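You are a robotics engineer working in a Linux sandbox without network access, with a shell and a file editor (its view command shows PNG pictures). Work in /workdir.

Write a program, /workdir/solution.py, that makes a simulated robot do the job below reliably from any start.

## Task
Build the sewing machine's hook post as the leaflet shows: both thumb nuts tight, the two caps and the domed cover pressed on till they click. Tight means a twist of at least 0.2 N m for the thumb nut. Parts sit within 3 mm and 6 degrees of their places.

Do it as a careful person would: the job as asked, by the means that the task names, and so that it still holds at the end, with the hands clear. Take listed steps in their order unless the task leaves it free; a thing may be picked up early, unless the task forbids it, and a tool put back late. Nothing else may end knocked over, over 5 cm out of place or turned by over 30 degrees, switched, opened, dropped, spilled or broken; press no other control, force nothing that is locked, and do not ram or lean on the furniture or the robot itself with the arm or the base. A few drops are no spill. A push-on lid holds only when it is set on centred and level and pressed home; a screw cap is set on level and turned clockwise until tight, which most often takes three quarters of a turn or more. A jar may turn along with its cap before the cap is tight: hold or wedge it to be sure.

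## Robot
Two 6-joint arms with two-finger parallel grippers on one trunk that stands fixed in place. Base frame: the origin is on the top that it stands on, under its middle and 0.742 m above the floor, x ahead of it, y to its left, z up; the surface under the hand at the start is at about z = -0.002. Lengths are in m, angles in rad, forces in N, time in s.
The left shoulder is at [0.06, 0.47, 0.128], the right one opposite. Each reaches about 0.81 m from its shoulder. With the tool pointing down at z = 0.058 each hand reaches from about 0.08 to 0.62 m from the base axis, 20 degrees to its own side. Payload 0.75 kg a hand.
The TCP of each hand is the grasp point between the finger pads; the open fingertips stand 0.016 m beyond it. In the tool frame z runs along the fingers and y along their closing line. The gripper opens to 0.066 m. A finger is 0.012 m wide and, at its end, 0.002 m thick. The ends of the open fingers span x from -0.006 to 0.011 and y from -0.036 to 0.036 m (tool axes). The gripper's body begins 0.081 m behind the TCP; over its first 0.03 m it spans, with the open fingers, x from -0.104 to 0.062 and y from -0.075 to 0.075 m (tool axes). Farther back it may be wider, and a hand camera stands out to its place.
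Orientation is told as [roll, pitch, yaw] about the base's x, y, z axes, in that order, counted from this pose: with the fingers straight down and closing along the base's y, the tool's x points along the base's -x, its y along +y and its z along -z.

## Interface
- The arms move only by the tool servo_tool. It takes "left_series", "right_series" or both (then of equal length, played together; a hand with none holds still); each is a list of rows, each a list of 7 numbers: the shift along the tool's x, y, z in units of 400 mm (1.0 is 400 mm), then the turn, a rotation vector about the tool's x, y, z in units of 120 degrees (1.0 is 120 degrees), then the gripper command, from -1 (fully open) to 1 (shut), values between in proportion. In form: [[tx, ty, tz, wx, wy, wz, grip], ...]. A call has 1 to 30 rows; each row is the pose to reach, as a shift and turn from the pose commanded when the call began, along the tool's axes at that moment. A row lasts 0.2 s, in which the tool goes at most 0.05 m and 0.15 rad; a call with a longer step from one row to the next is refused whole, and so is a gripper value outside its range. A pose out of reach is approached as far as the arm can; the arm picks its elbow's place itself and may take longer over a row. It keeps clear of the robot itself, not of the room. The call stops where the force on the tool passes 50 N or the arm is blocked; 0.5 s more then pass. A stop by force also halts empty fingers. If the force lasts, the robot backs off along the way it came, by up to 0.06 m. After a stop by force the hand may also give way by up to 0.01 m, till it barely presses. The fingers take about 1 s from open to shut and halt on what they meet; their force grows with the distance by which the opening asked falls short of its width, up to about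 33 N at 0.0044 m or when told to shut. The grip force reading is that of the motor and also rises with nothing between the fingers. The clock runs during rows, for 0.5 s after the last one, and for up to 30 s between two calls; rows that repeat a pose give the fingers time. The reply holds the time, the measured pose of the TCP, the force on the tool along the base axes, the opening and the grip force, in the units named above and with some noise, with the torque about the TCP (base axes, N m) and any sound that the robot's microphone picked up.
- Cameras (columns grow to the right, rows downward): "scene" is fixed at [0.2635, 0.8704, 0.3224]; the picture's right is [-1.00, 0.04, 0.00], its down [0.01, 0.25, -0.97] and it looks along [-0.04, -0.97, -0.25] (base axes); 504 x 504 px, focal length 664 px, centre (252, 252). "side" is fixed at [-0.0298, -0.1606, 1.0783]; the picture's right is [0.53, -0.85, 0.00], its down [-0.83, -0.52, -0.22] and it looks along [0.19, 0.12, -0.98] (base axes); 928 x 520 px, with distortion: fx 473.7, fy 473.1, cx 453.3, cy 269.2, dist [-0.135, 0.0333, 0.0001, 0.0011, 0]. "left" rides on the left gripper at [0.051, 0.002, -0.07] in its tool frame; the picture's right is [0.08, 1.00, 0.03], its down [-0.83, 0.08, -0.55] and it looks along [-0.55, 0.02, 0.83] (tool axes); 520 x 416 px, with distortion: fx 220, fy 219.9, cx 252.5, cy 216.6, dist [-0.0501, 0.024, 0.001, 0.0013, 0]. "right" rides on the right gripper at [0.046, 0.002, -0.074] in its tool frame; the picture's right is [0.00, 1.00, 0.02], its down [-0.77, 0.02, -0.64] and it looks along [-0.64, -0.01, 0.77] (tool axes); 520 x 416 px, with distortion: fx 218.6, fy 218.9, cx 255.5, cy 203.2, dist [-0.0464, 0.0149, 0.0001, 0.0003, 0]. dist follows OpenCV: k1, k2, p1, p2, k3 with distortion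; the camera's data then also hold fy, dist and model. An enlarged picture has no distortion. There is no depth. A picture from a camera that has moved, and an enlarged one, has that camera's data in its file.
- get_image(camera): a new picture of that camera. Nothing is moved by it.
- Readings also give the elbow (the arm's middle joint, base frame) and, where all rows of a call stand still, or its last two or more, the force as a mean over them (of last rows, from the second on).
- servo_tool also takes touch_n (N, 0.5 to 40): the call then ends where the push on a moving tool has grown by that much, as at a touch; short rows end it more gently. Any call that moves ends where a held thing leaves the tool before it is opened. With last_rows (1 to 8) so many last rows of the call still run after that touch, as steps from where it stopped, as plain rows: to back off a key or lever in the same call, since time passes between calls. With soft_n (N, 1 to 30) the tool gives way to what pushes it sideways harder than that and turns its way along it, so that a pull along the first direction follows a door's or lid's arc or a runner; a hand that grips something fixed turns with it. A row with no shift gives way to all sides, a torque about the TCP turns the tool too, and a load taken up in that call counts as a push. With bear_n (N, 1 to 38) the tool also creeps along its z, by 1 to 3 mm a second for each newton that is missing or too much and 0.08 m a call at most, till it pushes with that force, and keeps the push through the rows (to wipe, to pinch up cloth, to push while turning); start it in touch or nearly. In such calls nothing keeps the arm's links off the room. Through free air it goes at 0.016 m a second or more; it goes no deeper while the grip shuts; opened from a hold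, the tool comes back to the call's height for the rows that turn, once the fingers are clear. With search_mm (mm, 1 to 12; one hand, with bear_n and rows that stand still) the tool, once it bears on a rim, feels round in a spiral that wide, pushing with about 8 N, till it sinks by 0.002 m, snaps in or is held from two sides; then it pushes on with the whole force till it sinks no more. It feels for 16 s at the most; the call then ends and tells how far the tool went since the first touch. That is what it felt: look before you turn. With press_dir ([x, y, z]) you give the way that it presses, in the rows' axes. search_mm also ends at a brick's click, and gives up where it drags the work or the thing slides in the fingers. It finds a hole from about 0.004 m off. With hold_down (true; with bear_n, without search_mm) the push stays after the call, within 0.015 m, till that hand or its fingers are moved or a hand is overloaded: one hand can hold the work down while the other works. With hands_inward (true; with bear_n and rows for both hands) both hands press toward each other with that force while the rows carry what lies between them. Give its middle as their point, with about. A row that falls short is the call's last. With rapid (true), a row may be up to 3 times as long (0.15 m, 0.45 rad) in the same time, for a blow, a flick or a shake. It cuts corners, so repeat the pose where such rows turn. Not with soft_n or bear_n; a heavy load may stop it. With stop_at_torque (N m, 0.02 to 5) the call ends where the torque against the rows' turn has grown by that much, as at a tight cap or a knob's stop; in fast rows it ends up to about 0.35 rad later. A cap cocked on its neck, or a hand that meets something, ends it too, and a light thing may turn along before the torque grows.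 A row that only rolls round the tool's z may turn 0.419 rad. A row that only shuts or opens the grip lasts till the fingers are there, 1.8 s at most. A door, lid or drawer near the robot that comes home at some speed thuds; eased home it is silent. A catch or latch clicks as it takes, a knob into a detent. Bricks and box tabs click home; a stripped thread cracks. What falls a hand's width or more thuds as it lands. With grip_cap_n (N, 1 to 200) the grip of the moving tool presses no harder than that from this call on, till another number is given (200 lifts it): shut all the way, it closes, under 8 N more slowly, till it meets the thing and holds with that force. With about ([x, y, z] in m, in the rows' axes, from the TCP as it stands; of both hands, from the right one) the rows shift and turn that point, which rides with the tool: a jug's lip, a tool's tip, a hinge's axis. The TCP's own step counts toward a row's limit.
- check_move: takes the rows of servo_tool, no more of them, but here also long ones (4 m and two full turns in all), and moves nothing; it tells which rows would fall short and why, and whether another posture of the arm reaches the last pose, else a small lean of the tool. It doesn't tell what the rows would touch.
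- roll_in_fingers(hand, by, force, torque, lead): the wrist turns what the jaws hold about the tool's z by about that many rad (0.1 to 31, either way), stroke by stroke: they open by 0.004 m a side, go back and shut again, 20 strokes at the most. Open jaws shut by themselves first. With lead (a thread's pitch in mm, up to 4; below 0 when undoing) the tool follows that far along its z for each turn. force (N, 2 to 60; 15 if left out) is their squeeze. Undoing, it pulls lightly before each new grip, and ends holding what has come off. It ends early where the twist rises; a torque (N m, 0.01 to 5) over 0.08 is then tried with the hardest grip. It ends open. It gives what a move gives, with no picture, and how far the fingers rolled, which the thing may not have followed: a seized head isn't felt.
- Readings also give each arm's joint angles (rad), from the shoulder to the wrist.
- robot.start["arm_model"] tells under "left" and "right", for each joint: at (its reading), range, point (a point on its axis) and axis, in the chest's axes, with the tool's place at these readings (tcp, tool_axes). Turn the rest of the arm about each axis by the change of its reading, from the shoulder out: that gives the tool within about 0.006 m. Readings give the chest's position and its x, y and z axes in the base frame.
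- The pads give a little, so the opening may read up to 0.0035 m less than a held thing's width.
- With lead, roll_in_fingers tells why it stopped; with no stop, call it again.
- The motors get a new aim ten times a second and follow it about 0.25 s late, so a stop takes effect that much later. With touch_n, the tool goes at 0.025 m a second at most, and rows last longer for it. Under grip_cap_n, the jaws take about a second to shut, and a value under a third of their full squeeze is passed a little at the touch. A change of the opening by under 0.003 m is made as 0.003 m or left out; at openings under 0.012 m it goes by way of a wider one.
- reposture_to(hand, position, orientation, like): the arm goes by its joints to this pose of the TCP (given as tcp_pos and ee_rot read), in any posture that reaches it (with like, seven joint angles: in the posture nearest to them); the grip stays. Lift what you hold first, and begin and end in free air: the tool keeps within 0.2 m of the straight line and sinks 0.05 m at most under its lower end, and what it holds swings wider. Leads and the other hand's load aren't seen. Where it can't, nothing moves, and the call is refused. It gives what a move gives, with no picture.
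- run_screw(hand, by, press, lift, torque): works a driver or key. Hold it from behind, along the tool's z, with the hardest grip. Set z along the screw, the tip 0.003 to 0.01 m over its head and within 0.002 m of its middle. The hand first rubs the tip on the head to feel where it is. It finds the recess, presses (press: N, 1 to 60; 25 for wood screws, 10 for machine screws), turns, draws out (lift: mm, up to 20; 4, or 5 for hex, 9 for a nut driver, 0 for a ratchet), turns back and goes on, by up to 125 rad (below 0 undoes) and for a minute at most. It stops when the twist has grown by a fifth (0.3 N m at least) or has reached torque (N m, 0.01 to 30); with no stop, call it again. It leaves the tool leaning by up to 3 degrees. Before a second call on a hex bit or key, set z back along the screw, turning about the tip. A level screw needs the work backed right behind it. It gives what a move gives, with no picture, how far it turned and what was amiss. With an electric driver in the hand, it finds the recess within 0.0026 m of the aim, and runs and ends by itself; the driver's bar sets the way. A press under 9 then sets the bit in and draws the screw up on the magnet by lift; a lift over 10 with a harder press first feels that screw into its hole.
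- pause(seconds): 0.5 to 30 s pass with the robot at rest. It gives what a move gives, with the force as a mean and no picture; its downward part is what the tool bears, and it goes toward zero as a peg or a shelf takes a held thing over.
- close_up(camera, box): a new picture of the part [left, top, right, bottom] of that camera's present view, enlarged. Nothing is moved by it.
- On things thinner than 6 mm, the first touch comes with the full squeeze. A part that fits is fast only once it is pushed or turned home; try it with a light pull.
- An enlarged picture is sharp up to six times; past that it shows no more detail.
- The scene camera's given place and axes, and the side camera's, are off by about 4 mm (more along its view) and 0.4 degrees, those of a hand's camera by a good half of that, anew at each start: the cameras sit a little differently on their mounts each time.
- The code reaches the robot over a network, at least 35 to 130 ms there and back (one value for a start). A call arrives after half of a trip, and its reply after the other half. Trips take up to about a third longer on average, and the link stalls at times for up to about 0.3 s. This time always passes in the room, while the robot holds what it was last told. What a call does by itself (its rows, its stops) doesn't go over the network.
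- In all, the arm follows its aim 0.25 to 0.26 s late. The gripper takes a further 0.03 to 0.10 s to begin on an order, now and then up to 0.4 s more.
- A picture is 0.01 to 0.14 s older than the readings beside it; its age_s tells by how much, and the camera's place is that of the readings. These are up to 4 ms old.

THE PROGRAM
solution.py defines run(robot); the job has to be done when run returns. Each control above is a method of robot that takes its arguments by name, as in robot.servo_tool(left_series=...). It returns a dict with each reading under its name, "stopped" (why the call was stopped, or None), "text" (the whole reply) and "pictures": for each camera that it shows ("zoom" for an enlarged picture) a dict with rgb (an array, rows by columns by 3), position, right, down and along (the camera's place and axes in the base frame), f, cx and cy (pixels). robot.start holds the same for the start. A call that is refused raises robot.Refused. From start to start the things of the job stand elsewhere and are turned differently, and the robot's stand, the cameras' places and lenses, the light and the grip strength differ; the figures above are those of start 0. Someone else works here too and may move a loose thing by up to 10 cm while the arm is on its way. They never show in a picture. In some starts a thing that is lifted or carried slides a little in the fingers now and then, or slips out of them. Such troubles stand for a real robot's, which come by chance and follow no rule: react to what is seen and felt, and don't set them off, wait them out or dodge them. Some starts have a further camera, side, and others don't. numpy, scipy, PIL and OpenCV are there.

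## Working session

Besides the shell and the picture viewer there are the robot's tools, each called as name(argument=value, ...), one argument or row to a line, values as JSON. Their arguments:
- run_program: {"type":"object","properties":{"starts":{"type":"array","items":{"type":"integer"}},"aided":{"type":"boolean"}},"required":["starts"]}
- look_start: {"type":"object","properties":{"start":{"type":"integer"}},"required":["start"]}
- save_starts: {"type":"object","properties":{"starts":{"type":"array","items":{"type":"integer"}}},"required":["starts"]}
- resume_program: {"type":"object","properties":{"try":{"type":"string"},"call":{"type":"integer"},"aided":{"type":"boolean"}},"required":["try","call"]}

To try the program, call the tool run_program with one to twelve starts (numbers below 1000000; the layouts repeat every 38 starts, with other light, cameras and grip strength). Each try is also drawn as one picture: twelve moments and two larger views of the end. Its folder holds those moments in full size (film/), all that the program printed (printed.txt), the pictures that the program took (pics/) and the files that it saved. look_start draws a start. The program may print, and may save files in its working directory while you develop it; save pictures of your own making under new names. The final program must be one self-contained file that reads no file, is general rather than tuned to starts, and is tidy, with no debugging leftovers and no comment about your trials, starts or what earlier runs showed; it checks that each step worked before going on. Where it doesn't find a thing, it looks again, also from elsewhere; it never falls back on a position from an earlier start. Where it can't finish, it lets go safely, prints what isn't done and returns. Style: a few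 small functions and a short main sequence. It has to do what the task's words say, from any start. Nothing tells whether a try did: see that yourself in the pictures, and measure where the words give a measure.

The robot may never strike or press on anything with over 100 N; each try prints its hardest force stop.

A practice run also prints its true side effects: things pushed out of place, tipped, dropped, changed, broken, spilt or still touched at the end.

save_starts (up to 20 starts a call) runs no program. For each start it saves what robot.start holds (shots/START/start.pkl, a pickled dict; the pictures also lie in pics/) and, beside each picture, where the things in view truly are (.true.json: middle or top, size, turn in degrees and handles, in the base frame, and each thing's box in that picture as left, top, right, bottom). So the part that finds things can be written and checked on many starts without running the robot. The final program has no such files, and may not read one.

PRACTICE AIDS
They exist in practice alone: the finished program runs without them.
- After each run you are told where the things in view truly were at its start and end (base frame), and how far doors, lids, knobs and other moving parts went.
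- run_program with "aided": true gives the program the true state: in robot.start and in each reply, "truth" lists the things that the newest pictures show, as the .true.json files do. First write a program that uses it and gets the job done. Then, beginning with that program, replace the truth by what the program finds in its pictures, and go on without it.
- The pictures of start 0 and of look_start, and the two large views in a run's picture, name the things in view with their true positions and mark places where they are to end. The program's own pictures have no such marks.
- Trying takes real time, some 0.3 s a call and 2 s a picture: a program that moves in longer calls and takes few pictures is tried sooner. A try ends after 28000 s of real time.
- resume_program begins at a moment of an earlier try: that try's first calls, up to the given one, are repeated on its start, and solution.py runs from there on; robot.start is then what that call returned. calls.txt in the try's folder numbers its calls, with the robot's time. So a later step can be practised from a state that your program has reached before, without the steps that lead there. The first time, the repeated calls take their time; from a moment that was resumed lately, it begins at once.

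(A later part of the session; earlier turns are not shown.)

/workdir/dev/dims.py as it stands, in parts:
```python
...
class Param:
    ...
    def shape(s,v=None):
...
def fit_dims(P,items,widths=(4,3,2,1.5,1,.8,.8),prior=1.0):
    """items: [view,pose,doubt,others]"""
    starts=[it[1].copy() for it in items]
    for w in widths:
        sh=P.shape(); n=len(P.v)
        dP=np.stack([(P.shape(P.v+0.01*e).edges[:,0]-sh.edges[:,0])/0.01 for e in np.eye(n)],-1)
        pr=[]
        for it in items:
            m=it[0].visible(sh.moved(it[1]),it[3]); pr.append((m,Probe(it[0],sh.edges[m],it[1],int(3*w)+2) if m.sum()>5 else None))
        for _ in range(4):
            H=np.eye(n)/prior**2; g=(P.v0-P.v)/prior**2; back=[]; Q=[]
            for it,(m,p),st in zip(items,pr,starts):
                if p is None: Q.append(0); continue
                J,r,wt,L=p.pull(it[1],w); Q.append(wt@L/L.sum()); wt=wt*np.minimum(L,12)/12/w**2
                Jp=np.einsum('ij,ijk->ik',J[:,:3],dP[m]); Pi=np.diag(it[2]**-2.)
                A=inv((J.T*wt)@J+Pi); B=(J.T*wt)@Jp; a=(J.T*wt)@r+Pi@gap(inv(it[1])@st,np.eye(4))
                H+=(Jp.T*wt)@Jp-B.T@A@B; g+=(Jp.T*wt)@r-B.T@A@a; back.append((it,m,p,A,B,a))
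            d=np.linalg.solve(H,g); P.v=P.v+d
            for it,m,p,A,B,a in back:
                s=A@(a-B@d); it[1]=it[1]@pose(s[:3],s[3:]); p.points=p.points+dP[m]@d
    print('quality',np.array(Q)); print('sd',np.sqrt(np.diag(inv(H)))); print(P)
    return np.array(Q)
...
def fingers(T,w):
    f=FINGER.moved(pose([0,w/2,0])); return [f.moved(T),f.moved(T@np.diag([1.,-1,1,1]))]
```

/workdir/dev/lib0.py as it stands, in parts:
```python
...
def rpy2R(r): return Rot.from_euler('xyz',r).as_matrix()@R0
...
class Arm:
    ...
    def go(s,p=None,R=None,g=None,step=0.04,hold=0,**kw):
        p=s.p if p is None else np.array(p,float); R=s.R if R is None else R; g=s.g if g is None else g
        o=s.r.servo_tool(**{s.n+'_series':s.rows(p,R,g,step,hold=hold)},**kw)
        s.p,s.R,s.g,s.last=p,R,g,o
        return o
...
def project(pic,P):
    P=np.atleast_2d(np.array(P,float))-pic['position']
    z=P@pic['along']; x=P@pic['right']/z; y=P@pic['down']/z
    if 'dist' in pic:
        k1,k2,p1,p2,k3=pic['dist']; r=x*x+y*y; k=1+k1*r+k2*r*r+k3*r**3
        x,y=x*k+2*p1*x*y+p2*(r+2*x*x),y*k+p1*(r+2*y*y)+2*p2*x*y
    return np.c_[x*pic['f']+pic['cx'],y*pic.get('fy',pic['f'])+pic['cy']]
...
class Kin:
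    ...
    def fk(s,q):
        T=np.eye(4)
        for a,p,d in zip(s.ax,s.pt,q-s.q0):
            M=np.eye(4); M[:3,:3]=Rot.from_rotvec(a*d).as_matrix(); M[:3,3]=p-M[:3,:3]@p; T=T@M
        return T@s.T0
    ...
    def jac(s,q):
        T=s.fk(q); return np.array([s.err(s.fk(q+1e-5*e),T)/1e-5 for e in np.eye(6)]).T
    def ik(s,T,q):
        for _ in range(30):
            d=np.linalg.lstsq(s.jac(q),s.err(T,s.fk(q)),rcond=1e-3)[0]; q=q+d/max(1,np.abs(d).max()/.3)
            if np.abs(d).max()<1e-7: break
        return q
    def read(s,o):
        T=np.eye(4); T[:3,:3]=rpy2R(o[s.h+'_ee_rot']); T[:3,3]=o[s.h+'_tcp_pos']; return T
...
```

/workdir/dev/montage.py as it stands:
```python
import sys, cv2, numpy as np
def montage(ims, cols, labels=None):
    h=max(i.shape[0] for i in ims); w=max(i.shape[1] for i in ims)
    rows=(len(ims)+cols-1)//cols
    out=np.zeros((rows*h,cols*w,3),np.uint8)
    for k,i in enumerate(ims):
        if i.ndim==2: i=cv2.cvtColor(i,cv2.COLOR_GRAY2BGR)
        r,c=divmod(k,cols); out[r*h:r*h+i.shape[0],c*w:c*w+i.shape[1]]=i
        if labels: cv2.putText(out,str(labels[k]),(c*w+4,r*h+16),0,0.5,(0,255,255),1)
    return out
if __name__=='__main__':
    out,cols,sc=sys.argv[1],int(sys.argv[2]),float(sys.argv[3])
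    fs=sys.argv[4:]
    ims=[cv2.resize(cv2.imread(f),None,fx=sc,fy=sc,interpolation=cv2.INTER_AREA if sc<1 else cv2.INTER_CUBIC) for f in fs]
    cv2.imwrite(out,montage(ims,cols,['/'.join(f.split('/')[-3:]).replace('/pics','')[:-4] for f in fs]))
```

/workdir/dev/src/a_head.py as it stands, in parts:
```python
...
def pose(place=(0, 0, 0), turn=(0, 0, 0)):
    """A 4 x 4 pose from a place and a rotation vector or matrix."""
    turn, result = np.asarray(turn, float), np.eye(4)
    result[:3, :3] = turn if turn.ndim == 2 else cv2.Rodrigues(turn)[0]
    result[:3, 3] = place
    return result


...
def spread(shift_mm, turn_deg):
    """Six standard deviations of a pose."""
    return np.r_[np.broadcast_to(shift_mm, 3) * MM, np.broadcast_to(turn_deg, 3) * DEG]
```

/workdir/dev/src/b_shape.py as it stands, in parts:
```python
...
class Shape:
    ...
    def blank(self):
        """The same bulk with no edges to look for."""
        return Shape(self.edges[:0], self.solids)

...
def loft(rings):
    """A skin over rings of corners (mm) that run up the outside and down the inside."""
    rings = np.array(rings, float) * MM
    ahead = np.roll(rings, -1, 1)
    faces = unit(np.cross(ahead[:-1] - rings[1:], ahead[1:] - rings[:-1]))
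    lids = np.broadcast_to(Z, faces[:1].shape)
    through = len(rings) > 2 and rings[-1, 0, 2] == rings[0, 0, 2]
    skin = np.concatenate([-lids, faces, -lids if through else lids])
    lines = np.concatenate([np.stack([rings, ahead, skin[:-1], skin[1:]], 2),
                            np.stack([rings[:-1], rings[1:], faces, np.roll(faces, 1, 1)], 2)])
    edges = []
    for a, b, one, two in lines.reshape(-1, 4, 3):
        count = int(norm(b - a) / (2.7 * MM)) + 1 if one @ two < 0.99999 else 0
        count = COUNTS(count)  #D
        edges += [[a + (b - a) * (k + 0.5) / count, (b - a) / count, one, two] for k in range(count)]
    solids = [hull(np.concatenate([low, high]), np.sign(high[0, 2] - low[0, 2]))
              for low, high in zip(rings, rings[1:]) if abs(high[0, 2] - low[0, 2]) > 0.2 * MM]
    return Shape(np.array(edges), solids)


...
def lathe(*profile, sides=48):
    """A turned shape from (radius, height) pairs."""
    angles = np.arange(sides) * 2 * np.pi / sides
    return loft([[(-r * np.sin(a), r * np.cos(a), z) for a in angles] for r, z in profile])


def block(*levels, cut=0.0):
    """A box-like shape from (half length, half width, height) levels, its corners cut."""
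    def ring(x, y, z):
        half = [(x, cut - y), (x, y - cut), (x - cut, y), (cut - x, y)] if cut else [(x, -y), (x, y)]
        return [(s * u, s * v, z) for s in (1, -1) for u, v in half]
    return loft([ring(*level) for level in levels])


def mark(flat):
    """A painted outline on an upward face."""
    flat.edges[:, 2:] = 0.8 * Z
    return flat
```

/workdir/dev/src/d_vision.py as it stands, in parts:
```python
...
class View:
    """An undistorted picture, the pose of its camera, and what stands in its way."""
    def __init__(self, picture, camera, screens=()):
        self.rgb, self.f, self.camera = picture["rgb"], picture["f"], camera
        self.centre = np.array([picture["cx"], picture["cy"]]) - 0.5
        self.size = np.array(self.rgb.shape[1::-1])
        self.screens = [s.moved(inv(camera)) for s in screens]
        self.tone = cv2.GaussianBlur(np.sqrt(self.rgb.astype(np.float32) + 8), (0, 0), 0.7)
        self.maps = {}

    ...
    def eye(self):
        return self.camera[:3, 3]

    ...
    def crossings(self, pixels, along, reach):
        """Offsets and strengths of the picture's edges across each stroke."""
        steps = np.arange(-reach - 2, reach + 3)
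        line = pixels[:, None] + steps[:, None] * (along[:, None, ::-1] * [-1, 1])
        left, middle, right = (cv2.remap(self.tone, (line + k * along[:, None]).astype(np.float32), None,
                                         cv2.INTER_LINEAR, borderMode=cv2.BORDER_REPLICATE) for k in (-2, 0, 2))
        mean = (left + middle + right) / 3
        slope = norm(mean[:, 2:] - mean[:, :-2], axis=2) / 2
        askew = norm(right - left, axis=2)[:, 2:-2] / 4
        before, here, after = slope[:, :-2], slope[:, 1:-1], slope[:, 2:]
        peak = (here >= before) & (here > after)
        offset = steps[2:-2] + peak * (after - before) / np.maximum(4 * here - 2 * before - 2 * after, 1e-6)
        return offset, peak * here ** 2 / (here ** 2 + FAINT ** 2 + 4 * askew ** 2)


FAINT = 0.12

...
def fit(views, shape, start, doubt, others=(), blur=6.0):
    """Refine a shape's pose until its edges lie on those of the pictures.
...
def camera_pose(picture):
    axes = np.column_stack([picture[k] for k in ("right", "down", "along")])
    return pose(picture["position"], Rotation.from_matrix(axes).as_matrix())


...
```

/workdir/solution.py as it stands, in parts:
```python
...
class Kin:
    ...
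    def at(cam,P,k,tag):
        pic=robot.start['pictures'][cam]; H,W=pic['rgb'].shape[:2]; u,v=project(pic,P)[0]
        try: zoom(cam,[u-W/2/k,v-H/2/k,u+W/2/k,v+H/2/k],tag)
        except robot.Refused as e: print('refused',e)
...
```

View /workdir/tmp/m1.png

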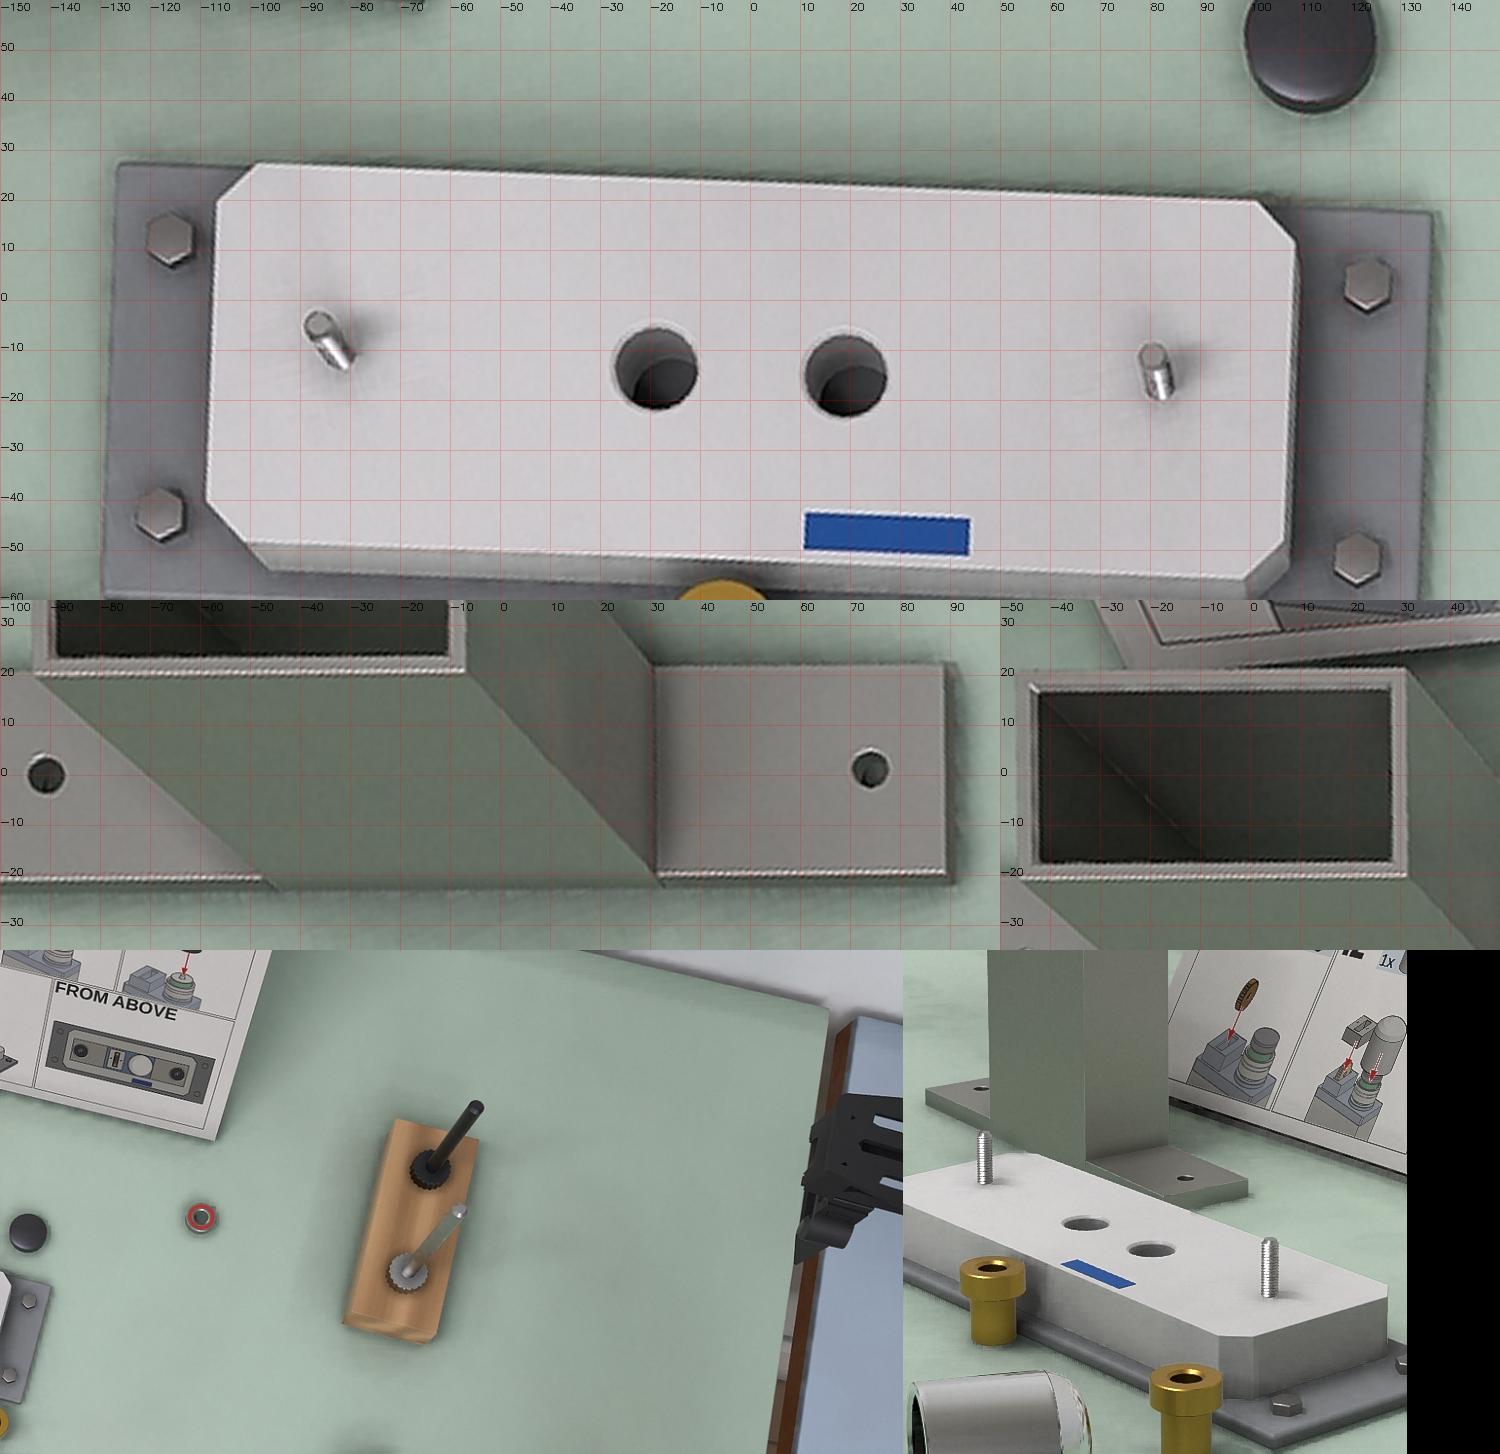

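```bash
cd /workdir; python3 - <<'E'
p='dev/src/b_shape.py'; s=open(p).read()
s=s.replace('''    lids = np.broadcast_to(Z, faces[:1].shape)
    through = len(rings) > 2 and rings[-1, 0, 2] == rings[0, 0, 2]
    skin = np.concatenate([-lids, faces, -lids if through else lids])
''','''    heights, lid = rings[:, 0, 2], np.broadcast_to(Z, rings[:1].shape)
    skin = np.concatenate([lid if heights[0] == heights.max() else -lid, faces,
                           -lid if heights[-1] == heights[0] else lid])
''')
open(p,'w').write(s)
E
time python3 dev/t_base.py
```

```text
0 0.527818061581893 0.3062746524810791
1 0.5160681584287051 0.182478666305542
2 0.5275467169714839 0.255826473236084
3 0.5584795880671222 0.20032644271850586
6 0.7120912026510505 0.3216695785522461
7 0.6604241540353842 0.20992732048034668
8 0.7121287006199026 0.2535090446472168
9 0.6989202272551022 0.18558287620544434
quality [0.62 0.66 0.65 0.66 0.85 0.86 0.86 0.86]
sd [0.07 0.03 0.05 0.05 0.02 0.06 0.05 0.02 0.05 0.1  0.03 0.2  0.07 0.18 0.07 0.03 0.07 0.04 0.03 0.08 0.07 0.04]
block((134.51,44.63,0),(134.51,44.63,5.76))+block((108.05,37.81,5.76),(108.05,37.81,28.85),cut=7.91)+lathe((8.27,28.85),(8.35,27.82)).at((19,0,0),(-19,0,0))+lathe((8.3,29),(8.3,6)).blank().at((19,0,0),(-19,0,0))+lathe((2.9,28.85),(2.9,49.31),(1.91,50.22)).at((82,0,0),(-82,0,0))+mark(block((16.53,3.73,28.85))).at((28.25,-31.4,0))+lathe((5.36,5.76),(5.36,10.61),sides=6).at((122.06,27.91,0),(-122.06,27.91,0),(122.06,-27.91,0),(-122.06,-27.91,0))
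quality [0.63 0.66 0.64 0.65 0.85 0.83 0.82 0.85 0.84 0.88 0.8  0.8  0.81 0.89 0.86 0.79 0.85 0.89 0.84 0.8  0.83 0.88 0.86 0.84 0.88 0.87 0.84 0.87 0.87 0.89 0.86 0.86 0.87 0.81 0.86 0.89 0.76 0.81 0.79
 0.8  0.88 0.88 0.87 0.89 0.82 0.79 0.83 0.85 0.81 0.87 0.75 0.76 0.9  0.88 0.88 0.88 0.85 0.89 0.87 0.87 0.87 0.88 0.87 0.88]
sd [0.05 0.02 0.05 0.03 0.01 0.06 0.03 0.01 0.01 0.07 0.02 0.15 0.03 0.11 0.03 0.01 0.03 0.02 0.02 0.07 0.05 0.03]
block((134.71,44.63,0),(134.71,44.63,5.83))+block((108.04,37.97,5.83),(108.04,37.97,28.83),cut=8.01)+lathe((8.19,28.83),(8.2,28.17)).at((19,0,0),(-19,0,0))+lathe((8.3,29),(8.3,6)).blank().at((19,0,0),(-19,0,0))+lathe((2.95,28.83),(2.95,47.7),(1.93,49.17)).at((82,0,0),(-82,0,0))+mark(block((16.49,3.73,28.83))).at((28.39,-31.7,0))+lathe((5.34,5.83),(5.34,10.54),sides=6).at((122.14,27.97,0),(-122.14,27.97,0),(122.14,-27.97,0),(-122.14,-27.97,0))
real	0m19.533s
user	0m19.515s
sys	0m0.280s
```

View /workdir/tmp/m1.png

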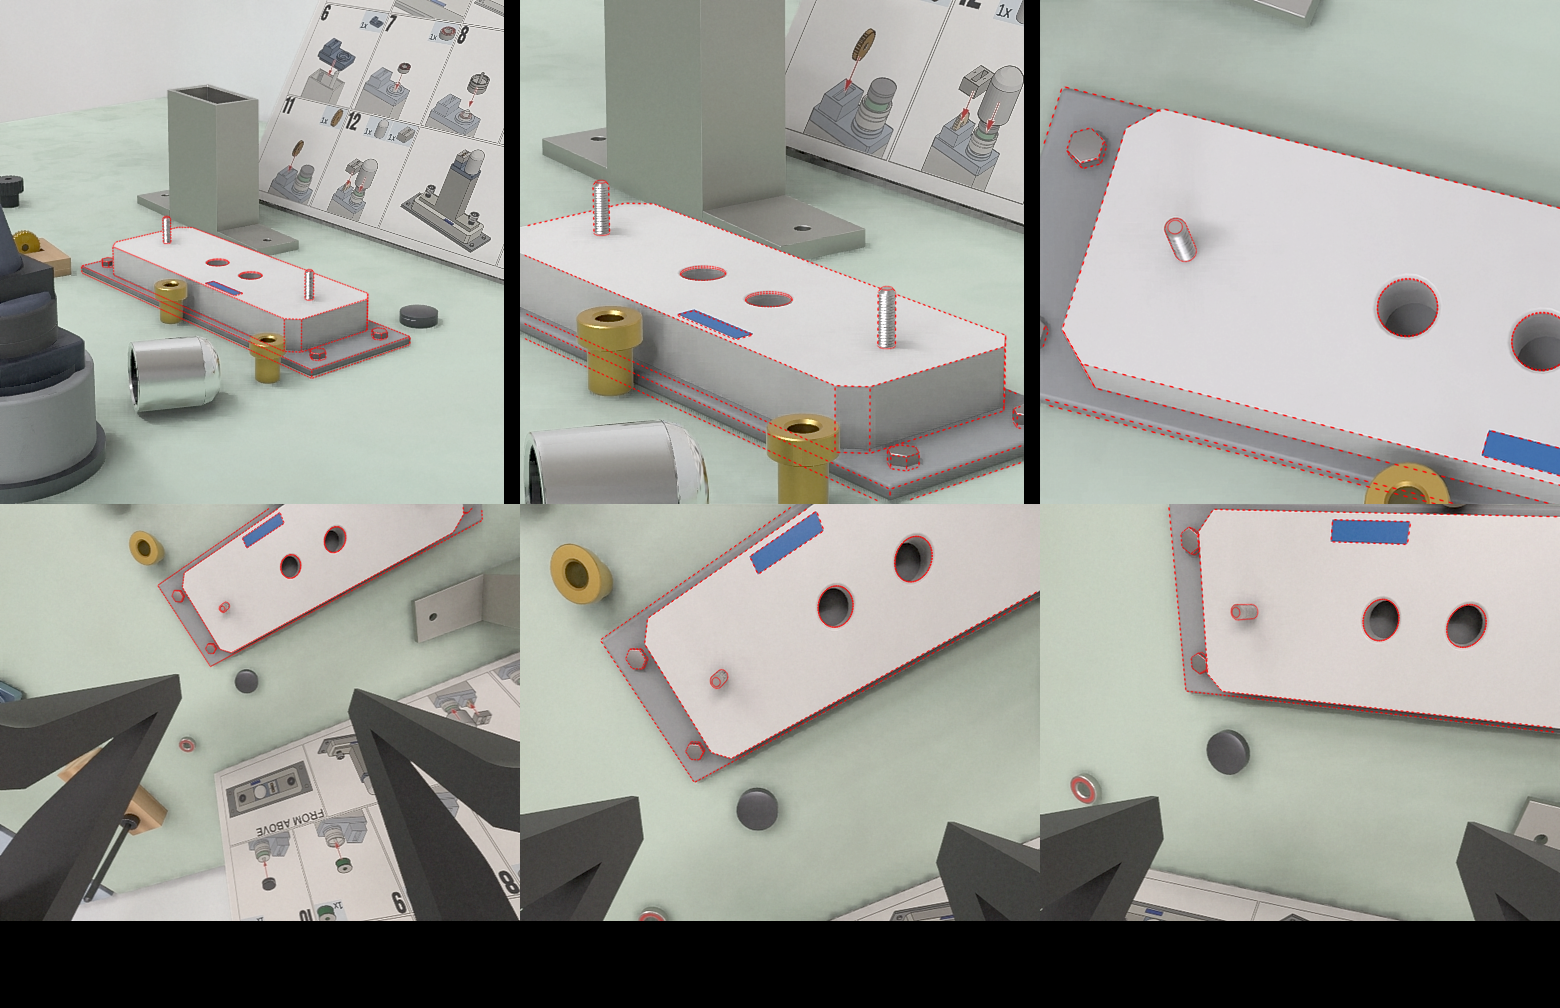

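```bash
cd /workdir; cat > dev/t_cal.py <<'E'
exec(open('/workdir/dev/dims.py').read())
from lib0 import Kin
out,st=pickle.load(open('runs/006_start6/z.pkl','rb')); cal=pickle.load(open('tmp/cal6.pkl','rb'))
KK={h:Kin(st,h) for h in ['left','right']}
obs=[]; prev={}
for i,m in cal:
    c,t,p,o=out[i]; K=KK[c]
    mount=inv(K.read(st))@camera_pose(st['pictures'][c])
    q=K.ik(camera_pose(p)@inv(mount),K.q(o))
    if p['f']>300:
        print('pair',gap(m['pose'],last)*1e3) if i<40 else 0
        continue
    last=m['pose']; d=np.sign(q-prev.get(c,q)); prev[c]=q
    T=K.fk(q); Jc=K.jac(q)
    # gravity torque of a mass 9 cm behind the tcp
    r=T[:3,:3]@[-0.01,0,-0.11]; tau=Jc.T@np.r_[0,0,-1,np.cross(r,[0,0,-1])]
    obs.append((c,q,mount,inv(camera_pose(p))@m['pose'],m['information'],d,tau))
print('sd',np.sqrt(np.diag(inv(obs[0][4])))*1e3)
def solve(use):
    def res(x,raw=False):
        B=pose([0.251,0.106,-0.008]+x[:3],[0,0,-92*DEG+x[3]]); s=0.985+x[4]; R=[]
        for c,q,mount,rel,info,d,tau in obs:
            y=x[5:35] if c=='left' else x[35:65]
            dq=y[:6]+use[0]*y[12:18]*tau+use[1]*y[18:24]*d+use[2]*y[24:30]*np.tanh(tau/0.01)
            C=KK[c].fk(q+dq)@mount@pose(y[6:9],y[9:12]); r=rel.copy(); r[:3,3]*=s
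            R.append(gap(C@r,B))
        R=np.array(R)
        if raw: return R
        return np.r_[(R/spread(.3,.1)).ravel(),np.tile(1/np.r_[[.05]*6,spread(2,.25),[.2]*6,[.02]*12],2)*x[5:]]
    x=least_squares(res,np.zeros(65)).x; R=res(x,True)
    print(use,'rms',R.std(0)*1e3,'base',x[:5]*1e3); print((x[5:]*1e3).reshape(2,5,6).transpose(1,0,2).reshape(5,12).round(1)); return R
for use in [(0,0,0),(1,0,0),(1,1,0),(1,1,1)]: R=solve(use)
E
python3 dev/t_cal.py
```

```text
pair [-0.6   0.   -0.47  0.22 18.74  2.64]
pair [ 0.18 -0.12 -0.29 -1.17 -6.53 -0.27]
pair [-0.36 -0.07 -0.54 -3.87 10.6  -0.91]
pair [-0.03  0.11  0.01  0.37 -0.26 -0.95]
pair [  0.95   0.26   1.38   8.5  -28.88  -1.59]
sd [0.12 0.13 0.34 5.72 3.64 1.28]
(0, 0, 0) rms [0.52 0.81 1.1  4.96 9.57 2.36] base [  4.16  -6.25  -1.19 -23.67  -2.86]
[[  4.6 -13.1  17.5   3.8 -42.3 -17.4 -11.   27.1 -29.7 -17.1  38.2  79.4]
 [  0.5  -1.3   1.8  10.2   1.8   0.7   0.6   2.2  -0.   -5.2  -4.4  -2.5]
 [  0.   -0.    0.   -0.    0.   -0.    0.    0.    0.    0.    0.    0. ]
 [ -0.    0.   -0.    0.    0.   -0.    0.    0.    0.    0.    0.    0. ]
 [ -0.   -0.    0.    0.    0.    0.    0.    0.    0.    0.    0.    0. ]]
(1, 0, 0) rms [0.42 0.6  0.69 3.04 8.88 1.89] base [ -2.44  -8.08  -1.94 -23.    -0.56]
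[[  19.   -37.8   24.     3.9  -39.9   -2.6   -0.9    6.2  164.8  -19.1   28.8   89.2]
 [   0.6   -2.3    4.4   10.1    2.8    1.1    0.9    0.8    2.2   -6.3   -5.9   -3.5]
 [   0.    34.5   -5.7  180.1  101.2  172.7   -0.    -1.1 -500.5   97.5  108.6   69.9]
 [  -0.     0.     0.     0.    -0.     0.     0.     0.     0.     0.     0.     0. ]
 [   0.    -0.     0.     0.     0.     0.     0.     0.     0.     0.     0.     0. ]]
(1, 1, 0) rms [0.42 0.48 0.68 3.07 8.24 2.25] base [ -2.79  -8.27  -1.19 -22.91  -0.61]
[[  19.8  -42.6   11.3    3.5  -36.7   -1.7    0.     1.5  158.4  -18.2   29.1   89.8]
 [   0.5   -2.5    4.4   10.2    2.6    1.     0.7    0.7    1.9   -5.7   -6.2   -3.6]
 [   0.    45.5   25.   177.4   68.1  179.4    0.     7.2 -483.8   44.1  118.7  -42.8]
 [   0.7   -0.5   -0.1    0.1   -1.    -0.    -0.2    1.1    2.4   -2.     2.1    1. ]
 [  -0.     0.    -0.    -0.    -0.    -0.     0.     0.     0.     0.     0.     0. ]]
(1, 1, 1) rms [0.4  0.49 0.69 2.97 8.21 2.27] base [ -2.47  -8.57  -0.88 -23.27  -0.98]
[[  19.5  -33.4    7.     3.4  -36.5   -2.1   -0.7    0.4  135.6  -18.4   51.4   89.4]
 [   0.5   -2.3    4.1   10.5    2.5    1.     0.7    0.9    1.8   -6.    -6.1   -3.5]
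 [   0.    40.7   29.1  171.6   29.6   10.3    0.     8.7 -479.7  133.9  118.   -12.7]
 [   0.6   -0.4   -0.1   -0.1   -1.     0.1   -0.2    1.1    2.3   -1.8    2.1    1. ]
 [  -0.    -5.3    1.1   -0.3    0.8    8.6    0.     0.1   21.7   -1.6  -22.    -1.5]]
```

```bash
cd /workdir; python3 - <<'E'
p='dev/src/d_vision.py'; s=open(p).read()
s=s.replace("cv2.GaussianBlur(np.sqrt(self.rgb.astype(np.float32) + 8), (0, 0), 0.7)","cv2.GaussianBlur(self.rgb.astype(np.float32), (0, 0), 0.6)")
s=s.replace("""        return offset, peak * here ** 2 / (here ** 2 + FAINT ** 2 + 4 * askew ** 2)""","""        faint = FAINT * (mean[:, 2:-2].mean(2) + 20)
        return offset, peak * here ** 2 / (here ** 2 + faint + 4 * askew ** 2)""").replace("FAINT = 0.12","FAINT = 0.06")
open(p,'w').write(s)
E
cat > dev/t_cal2.py <<'E'
exec(open('/workdir/dev/dims.py').read())
from lib0 import Kin
out,st=pickle.load(open('runs/006_start6/z.pkl','rb')); cal=pickle.load(open('tmp/cal6.pkl','rb'))
KK={h:Kin(st,h) for h in ['left','right']}
rest="+block((<c=108>,<d=38>,<p>),(<c>,<d>,29),cut=<8>)+lathe((<r=8.2>,<28.3>),(<r>,<10>)).at((19,0,0),(-19,0,0))+lathe((<s=3>,29),(<s>,<48>),(<2>,<49>)).at((82,0,0),(-82,0,0))+mark(block((<16.5>,<3.75>,29))).at((<28.4>,<-31.7>,0))+lathe((<e=5.35>,<p>),(<e>,<10.5>),sides=6).at((<x=122>,<y=28>,0),(-<x>,<y>,0),(<x>,-<y>,0),(-<x>,-<y>,0))"
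for plate,FAINT in [("block((<a=134.7>,<b=44.7>,0),(<a>,<b>,<p=6>))",.06),("block((134.5,44.5,0),(134.5,44.5,<p=6>)).blank()",.06),("block((134.5,44.5,0),(134.5,44.5,<p=6>)).blank()",.3),("block((133,43,0),(133,43,<p=6>)).blank()+mark(block((<135>,<45>,<4>)))",.3)]:
    P=Param(plate+rest); items=[]
    for i,m in cal:
        c,t,p,o=out[i]; items.append([View(p,camera_pose(p),fingers(KK[c].read(o),0.066)),m['pose'],spread(20,5),[]])
    Q=fit_dims(P,items,(3,2,1.5,1,.8,.8)); sh=P.shape(); obs=[]; pairs=[]; prev={}
    for (i,_),it in zip(cal,items):
        m=fit([it[0]],sh,it[1],it[2],blur=3); c,t,p,o=out[i]; K=KK[c]
        mount=inv(K.read(st))@camera_pose(st['pictures'][c]); q=K.ik(camera_pose(p)@inv(mount),K.q(o))
        if p['f']>300: pairs.append(gap(m.pose,last))
        else: d=np.sign(q-prev.get(c,q)); prev[c]=q
        last=m.pose; T=K.fk(q); r=T[:3,:3]@[-0.01,0,-0.11]; tau=K.jac(q).T@np.r_[0,0,-1,np.cross(r,[0,0,-1])]
        W=np.linalg.cholesky(inv(inv(m.information)+np.diag(spread(.2,.05)**2))).T
        obs.append((c,q,mount,inv(camera_pose(p))@m.pose,W,d,tau))
    print('PAIRS',np.sqrt((np.array(pairs)**2).mean(0))*1e3)
    for use in [(0,0),(1,1)]:
        def res(x,raw=False):
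            B=pose([0.251,0.106,-0.008]+x[:3],[0,0,-92*DEG+x[3]]); s=0.985+x[4]; R=[]
            for c,q,mount,rel,W,d,tau in obs:
                y=x[5:29] if c=='left' else x[29:]
                C=KK[c].fk(q+y[:6]+use[0]*y[12:18]*tau+use[1]*y[18:24]*d)@mount@pose(y[6:9],y[9:12]); r=rel.copy(); r[:3,3]*=s
                e=gap(inv(B)@C@r,np.eye(4)); R.append(e if raw else W@e)
            return np.array(R) if raw else np.r_[np.ravel(R),np.tile(1/np.r_[[.05]*6,spread(2,.25),[.1]*6,[.02]*6],2)*x[5:]]
        S=least_squares(res,np.zeros(53),max_nfev=6); x=S.x; print(use,S.cost,'rms',res(x,True).std(0)*1e3,'base',x[:5]*1e3)
    print((x[5:]*1e3).reshape(2,4,6).transpose(1,0,2).reshape(4,12).round(1))
E
sed -i "s/print('quality',np.array(Q)); print('sd',np.sqrt(np.diag(inv(H)))); print(P)/print('quality',np.percentile(Q,[0,25,50,100]),len(Q)); print(P)/" dev/dims.py; time python3 dev/t_cal2.py
```

```text
quality [0.71 0.82 0.85 0.91] 56
block((134.9,44.58,0),(134.9,44.58,5.9))+block((108,38.01,5.9),(108,38.01,29),cut=8.04)+lathe((8.2,28.3),(8.2,10)).at((19,0,0),(-19,0,0))+lathe((2.98,29),(2.98,47.33),(2.03,49.18)).at((82,0,0),(-82,0,0))+mark(block((16.51,3.74,29))).at((28.46,-31.77,0))+lathe((5.31,5.9),(5.31,10.65),sides=6).at((122.18,28.04,0),(-122.18,28.04,0),(122.18,-28.04,0),(-122.18,-28.04,0))
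PAIRS [ 0.37  0.39  0.7   3.54 11.89  1.94]
(0, 0) 1027.7553501389962 rms [ 0.7   0.45  0.97 11.47  4.7   1.79] base [  6.31  -6.41  -1.04 -20.19  -0.49]
(1, 1) 553.9401830108993 rms [ 0.4   0.33  0.6  11.24  3.42  1.54] base [  2.97  -7.39   1.27 -19.03  -3.17]
[[   3.9  -10.    32.1    8.8  -37.4  -13.7   -8.9   15.2  111.8  -19.2   27.8   76.4]
 [  -0.2   -1.4   -0.3    5.5    4.2    2.5    0.7    2.3    1.2   -1.2   -5.2   -2.8]
 [  -0.    -0.4  -71.6  -25.2   28.5   68.    -0.    -7.6 -378.2  -75.   129.8  183.3]
 [   0.4   -0.2   -0.6   -0.2   -0.9   -0.5    0.1    0.5    1.5    0.1    1.4    0.9]]
quality [0.82 0.89 0.91 0.95] 56
block((134.5,44.5,0),(134.5,44.5,7.02)).blank()+block((107.97,37.96,7.02),(107.97,37.96,29),cut=7.99)+lathe((8.2,28.3),(8.2,10)).at((19,0,0),(-19,0,0))+lathe((2.96,29),(2.96,47.46),(1.97,49.13)).at((82,0,0),(-82,0,0))+mark(block((16.52,3.74,29))).at((28.44,-31.71,0))+lathe((5.32,7.02),(5.32,11.11),sides=6).at((122.07,27.94,0),(-122.07,27.94,0),(122.07,-27.94,0),(-122.07,-27.94,0))
PAIRS [0.19 0.32 0.39 2.23 7.83 0.66]
(0, 0) 566.6959026800503 rms [0.66 0.32 0.92 7.16 3.95 1.3 ] base [  5.89  -6.47  -2.05 -21.45   0.13]
(1, 1) 183.47433694820273 rms [0.35 0.22 0.45 7.27 1.97 0.96] base [  2.2   -6.77   0.58 -19.77  -0.98]
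[[   2.3  -18.7    8.4   13.   -34.5  -16.8   -8.6   19.6   98.5  -16.7   28.3   78.2]
 [   0.6   -1.3   -0.7    3.5    0.8    0.3    0.2    2.7    0.1   -1.1   -3.    -1.3]
 [  -0.    22.9    5.6   17.5  -16.7   11.6   -0.    -7.1 -347.4 -135.4  104.6   76.2]
 [   0.3    0.1   -0.2   -0.2   -0.4   -0.2    0.1    0.2    1.2    0.3    1.1    0.6]]
quality [0.8  0.87 0.89 0.94] 56
block((134.5,44.5,0),(134.5,44.5,7.06)).blank()+block((107.98,37.96,7.06),(107.98,37.96,29),cut=7.99)+lathe((8.2,28.3),(8.2,10)).at((19,0,0),(-19,0,0))+lathe((2.97,29),(2.97,47.42),(2,49.17)).at((82,0,0),(-82,0,0))+mark(block((16.52,3.74,29))).at((28.44,-31.72,0))+lathe((5.32,7.06),(5.32,11.09),sides=6).at((122.09,27.95,0),(-122.09,27.95,0),(122.09,-27.95,0),(-122.09,-27.95,0))
PAIRS [0.19 0.32 0.39 2.32 7.78 0.65]
(0, 0) 560.0114297497718 rms [0.66 0.32 0.92 7.11 3.95 1.29] base [  5.93  -6.47  -2.03 -21.18  -0.12]
(1, 1) 179.3361519206603 rms [0.35 0.22 0.46 7.23 1.97 0.94] base [  2.3   -6.76   0.6  -19.52  -1.3 ]
[[   2.   -18.6    7.6   13.1  -34.5  -16.8   -8.7   19.9   98.3  -16.8   28.2   77.9]
 [   0.7   -1.3   -0.7    3.6    0.7    0.2    0.2    2.7    0.2   -1.1   -2.9   -1.2]
 [   0.    22.9    7.7   16.6  -18.9   15.4    0.    -7.5 -347.3 -135.8  104.8   77.6]
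 [   0.3    0.1   -0.2   -0.2   -0.5   -0.1    0.1    0.2    1.2    0.3    1.1    0.6]]
quality [0.72 0.8  0.83 0.89] 56
block((133,43,0),(133,43,7.02)).blank()+mark(block((135.84,44.8,4.48)))+block((108.04,38.03,7.02),(108.04,38.03,29),cut=8.04)+lathe((8.2,28.3),(8.2,10)).at((19,0,0),(-19,0,0))+lathe((2.97,29),(2.97,47.34),(2.05,49.23)).at((82,0,0),(-82,0,0))+mark(block((16.52,3.74,29))).at((28.44,-31.78,0))+lathe((5.3,7.02),(5.3,10.9),sides=6).at((122.2,28.02,0),(-122.2,28.02,0),(122.2,-28.02,0),(-122.2,-28.02,0))
PAIRS [ 0.44  0.34  0.61  3.16 16.18  1.86]
(0, 0) 988.1631279099685 rms [ 0.66  0.47  0.94 13.35  4.56  1.67] base [  6.74  -6.42  -0.78 -23.32  -1.28]
(1, 1) 531.1239331942405 rms [ 0.36  0.37  0.56 13.24  3.16  1.28] base [  4.05  -7.39   0.9  -22.24  -4.05]
[[   2.4  -12.7   24.6    8.1  -37.5  -18.5  -10.8   19.5  106.2  -18.6   27.9   77.9]
 [  -0.1   -2.1    1.     5.5    3.2    1.9    0.7    2.4    0.8   -2.    -5.2   -2.8]
 [  -0.     0.5  -47.3   11.8   47.4   42.4    0.    -9.2 -370.2  -99.7  129.7  106.6]
 [   0.4   -0.2   -0.4   -0.3   -0.7   -0.9    0.1    0.5    1.4    0.1    1.3    0.8]]
real	0m31.071s
user	0m34.378s
sys	0m0.156s
```

```bash
cd /workdir; cat dev/lib0.py > solution.py; cat >> solution.py <<'E'
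def run(robot):
    L=Arm(robot,'left'); R=Arm(robot,'right'); out=[]
    KK={h:Kin(robot.start,h) for h in ['left','right']}
    off={'left':np.array([4.6,-13.1,17.5,3.8,-42.3,-17.4])*1e-3,'right':np.array([-11,27.1,-29.7,-17.1,38.2,79.4])*1e-3}
    def zoom(cam,box,tag,arm=None):
        z=robot.close_up(camera=cam,box=[int(b) for b in box])['pictures']['zoom']
        out.append((cam,tag,z,{k:v for k,v in (arm or L).last.items() if k not in('pictures','truth')}))
    def box(pic,u,v,k):
        H,W=pic['rgb'].shape[:2]; u=np.clip(u,W/2/k,W-W/2/k); v=np.clip(v,H/2/k,H-H/2/k)
        return [u-W/2/k,v-H/2/k,u+W/2/k,v+H/2/k]
    def at(cam,P,k,tag):
        pic=robot.start['pictures'][cam]; zoom(cam,box(pic,*project(pic,P)[0],k),tag)
    def true_go(A,p,Rm,**kw):
        K=KK[A.n]; T=np.eye(4); T[:3,:3]=Rm; T[:3,3]=p; T=K.fk(K.ik(T,K.q(A.last))-off[A.n]); A.go(T[:3,3],T[:3,:3],**kw)
    R.go([0.30,-0.45,0.28],rpy2R([0,0,0]))
    p=np.array([0.27,0.3,0.22]); d=p-robot.start['pictures']['scene']['position']; az=np.arctan2(d[1],d[0]); print(d)
    for yaw in [az,az-np.pi/2]:
        true_go(L,p,rpy2R([0,0,yaw]),hold=3,g=0)
        at('scene',p+[0,0,0.1],3.5,'grip'); at('scene',p+[0,0,.04],6.6,'grip')
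    at('scene',[0.1,0.4,0.25],1.5,'arm')
    for g in [-1,0,0.7,-1]:
        L.go(g=g,hold=3); zoom('left',[0,0,520,416],'fingers'); zoom('left',[140,120,400,328],'fingers')
    rng=np.random.default_rng(0); B=np.array([0.255,0.1,0.02])
    for A,sg in [(L,1),(R,-1)]:
        K=KK[A.n]; pic0=robot.start['pictures'][A.n]; T0=K.read(robot.start); n=0
        while n<28:
            q1=K.q(A.last); q=q1+rng.normal(0,1,6)*[.5,.4,.5,.5,.5,1.0]
            if not(-.3<q[0]<1.5 and -1<q[1]<1.1 and .15<q[2]<2.6 and abs(q[3])<1.3 and .3<q[4]<2.05 and abs(q[5])<2.8): continue
            Ts=[K.fk(q1+(q-q1)*t) for t in np.linspace(0,1,25)[1:]]
            if any(T[2,3]<(0.22 if sg<0 else 0.17) or not 0.14<T[0,3]<0.38 or T[2,2]>-.6 for T in Ts): continue
            T=K.fk(q+off[A.n]); b=T0@np.linalg.inv(T)@np.r_[B,1]; u,v=project(pic0,b[:3])[0]; dist=(b[:3]-pic0['position'])@pic0['along']
            if not(dist>0 and 100<u<420 and 60<v<130): continue
            rows=[[*(A.R.T@(T[:3,3]-A.p)/.4),*(Rot.from_matrix(A.R.T@T[:3,:3]).as_rotvec()/np.radians(120)),-1] for T in Ts+Ts[-1:]*3]
            try: A.last=robot.servo_tool(**{A.n+'_series':np.array(rows).tolist()})
            except robot.Refused: continue
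            A.p=Ts[-1][:3,3]; A.R=Ts[-1][:3,:3]; n+=1
            zoom(A.n,box(pic0,u,v,min(6,520/(0.3*pic0['f']/dist+30))),'cal',A)
        A.go([0.30,sg*0.45,0.28],rpy2R([0,0,0]))
    pickle.dump((out,{k:v for k,v in robot.start.items()}),open('z.pkl','wb'))
E
```

```text
(no output)
```

run_program(
  starts=[6],
  aided=true,
)

```text
start 6: the program ran to its end; ended at 360 s after 134 calls; force stops 0; side effects: none; picture: runs/007_start6/film.png
truly, at the start (base frame, m): flanged bush middle [0.198, 0.105, 0.005], turned -167.0 degrees; short feed shaft middle [0.417, -0.274, 0.065], turned -140.0 degrees; flanged bush middle [0.179, -0.016, 0.005], turned -178.0 degrees; long hook shaft middle [0.339, -0.269, 0.074], turned 166.0 degrees; post column middle [0.366, 0.26, 0.049], turned -98.0 degrees; head plate middle [0.174, -0.283, 0.007], turned 22.0 degrees; ball bearing middle [0.361, -0.128, -0.005], turned 24.0 degrees; rotary hook middle [0.096, -0.291, 0.005], turned -53.0 degrees; green bobbin middle [0.245, 0.52, -0.003], turned -177.0 degrees; feed wheel middle [0.183, 0.267, 0.01], turned 78.0 degrees; thumb nut middle [0.27, 0.428, 0.004], turned 33.0 degrees; thumb nut middle [0.064, 0.213, 0.004], turned 55.0 degrees; bobbin cap middle [0.323, -0.011, -0.004], turned 150.0 degrees; needle plate cap middle [-0.047, -0.095, -0.001], turned -116.0 degrees; domed cover middle [0.113, -0.008, 0.013], turned -26.0 degrees; leaflet middle [0.529, 0.088, 0.13], turned -92.0 degrees
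truly, at the end (base frame, m): flanged bush middle [0.198, 0.105, 0.005], turned -167.0 degrees; short feed shaft middle [0.417, -0.274, 0.065], turned -140.0 degrees; flanged bush middle [0.179, -0.016, 0.005], turned -178.0 degrees; long hook shaft middle [0.339, -0.269, 0.074], turned 166.0 degrees; post column middle [0.366, 0.26, 0.049], turned -98.0 degrees; head plate middle [0.174, -0.283, 0.007], turned 22.0 degrees; ball bearing middle [0.361, -0.128, -0.005], turned 24.0 degrees; rotary hook middle [0.096, -0.291, 0.005], turned -53.0 degrees; green bobbin middle [0.245, 0.52, -0.003], turned -177.0 degrees; feed wheel middle [0.183, 0.267, 0.01], turned 78.0 degrees; thumb nut middle [0.27, 0.428, 0.004], turned 33.0 degrees; thumb nut middle [0.064, 0.213, 0.004], turned 55.0 degrees; bobbin cap middle [0.323, -0.011, -0.004], turned 150.0 degrees; needle plate cap middle [-0.047, -0.095, -0.001], turned -116.0 degrees; domed cover middle [0.113, -0.008, 0.013], turned -26.0 degrees; slotted block middle [0.185, 0.266, -0.001], turned -102.0 degrees
[ 0.6304  0.9177 -0.1114]
```

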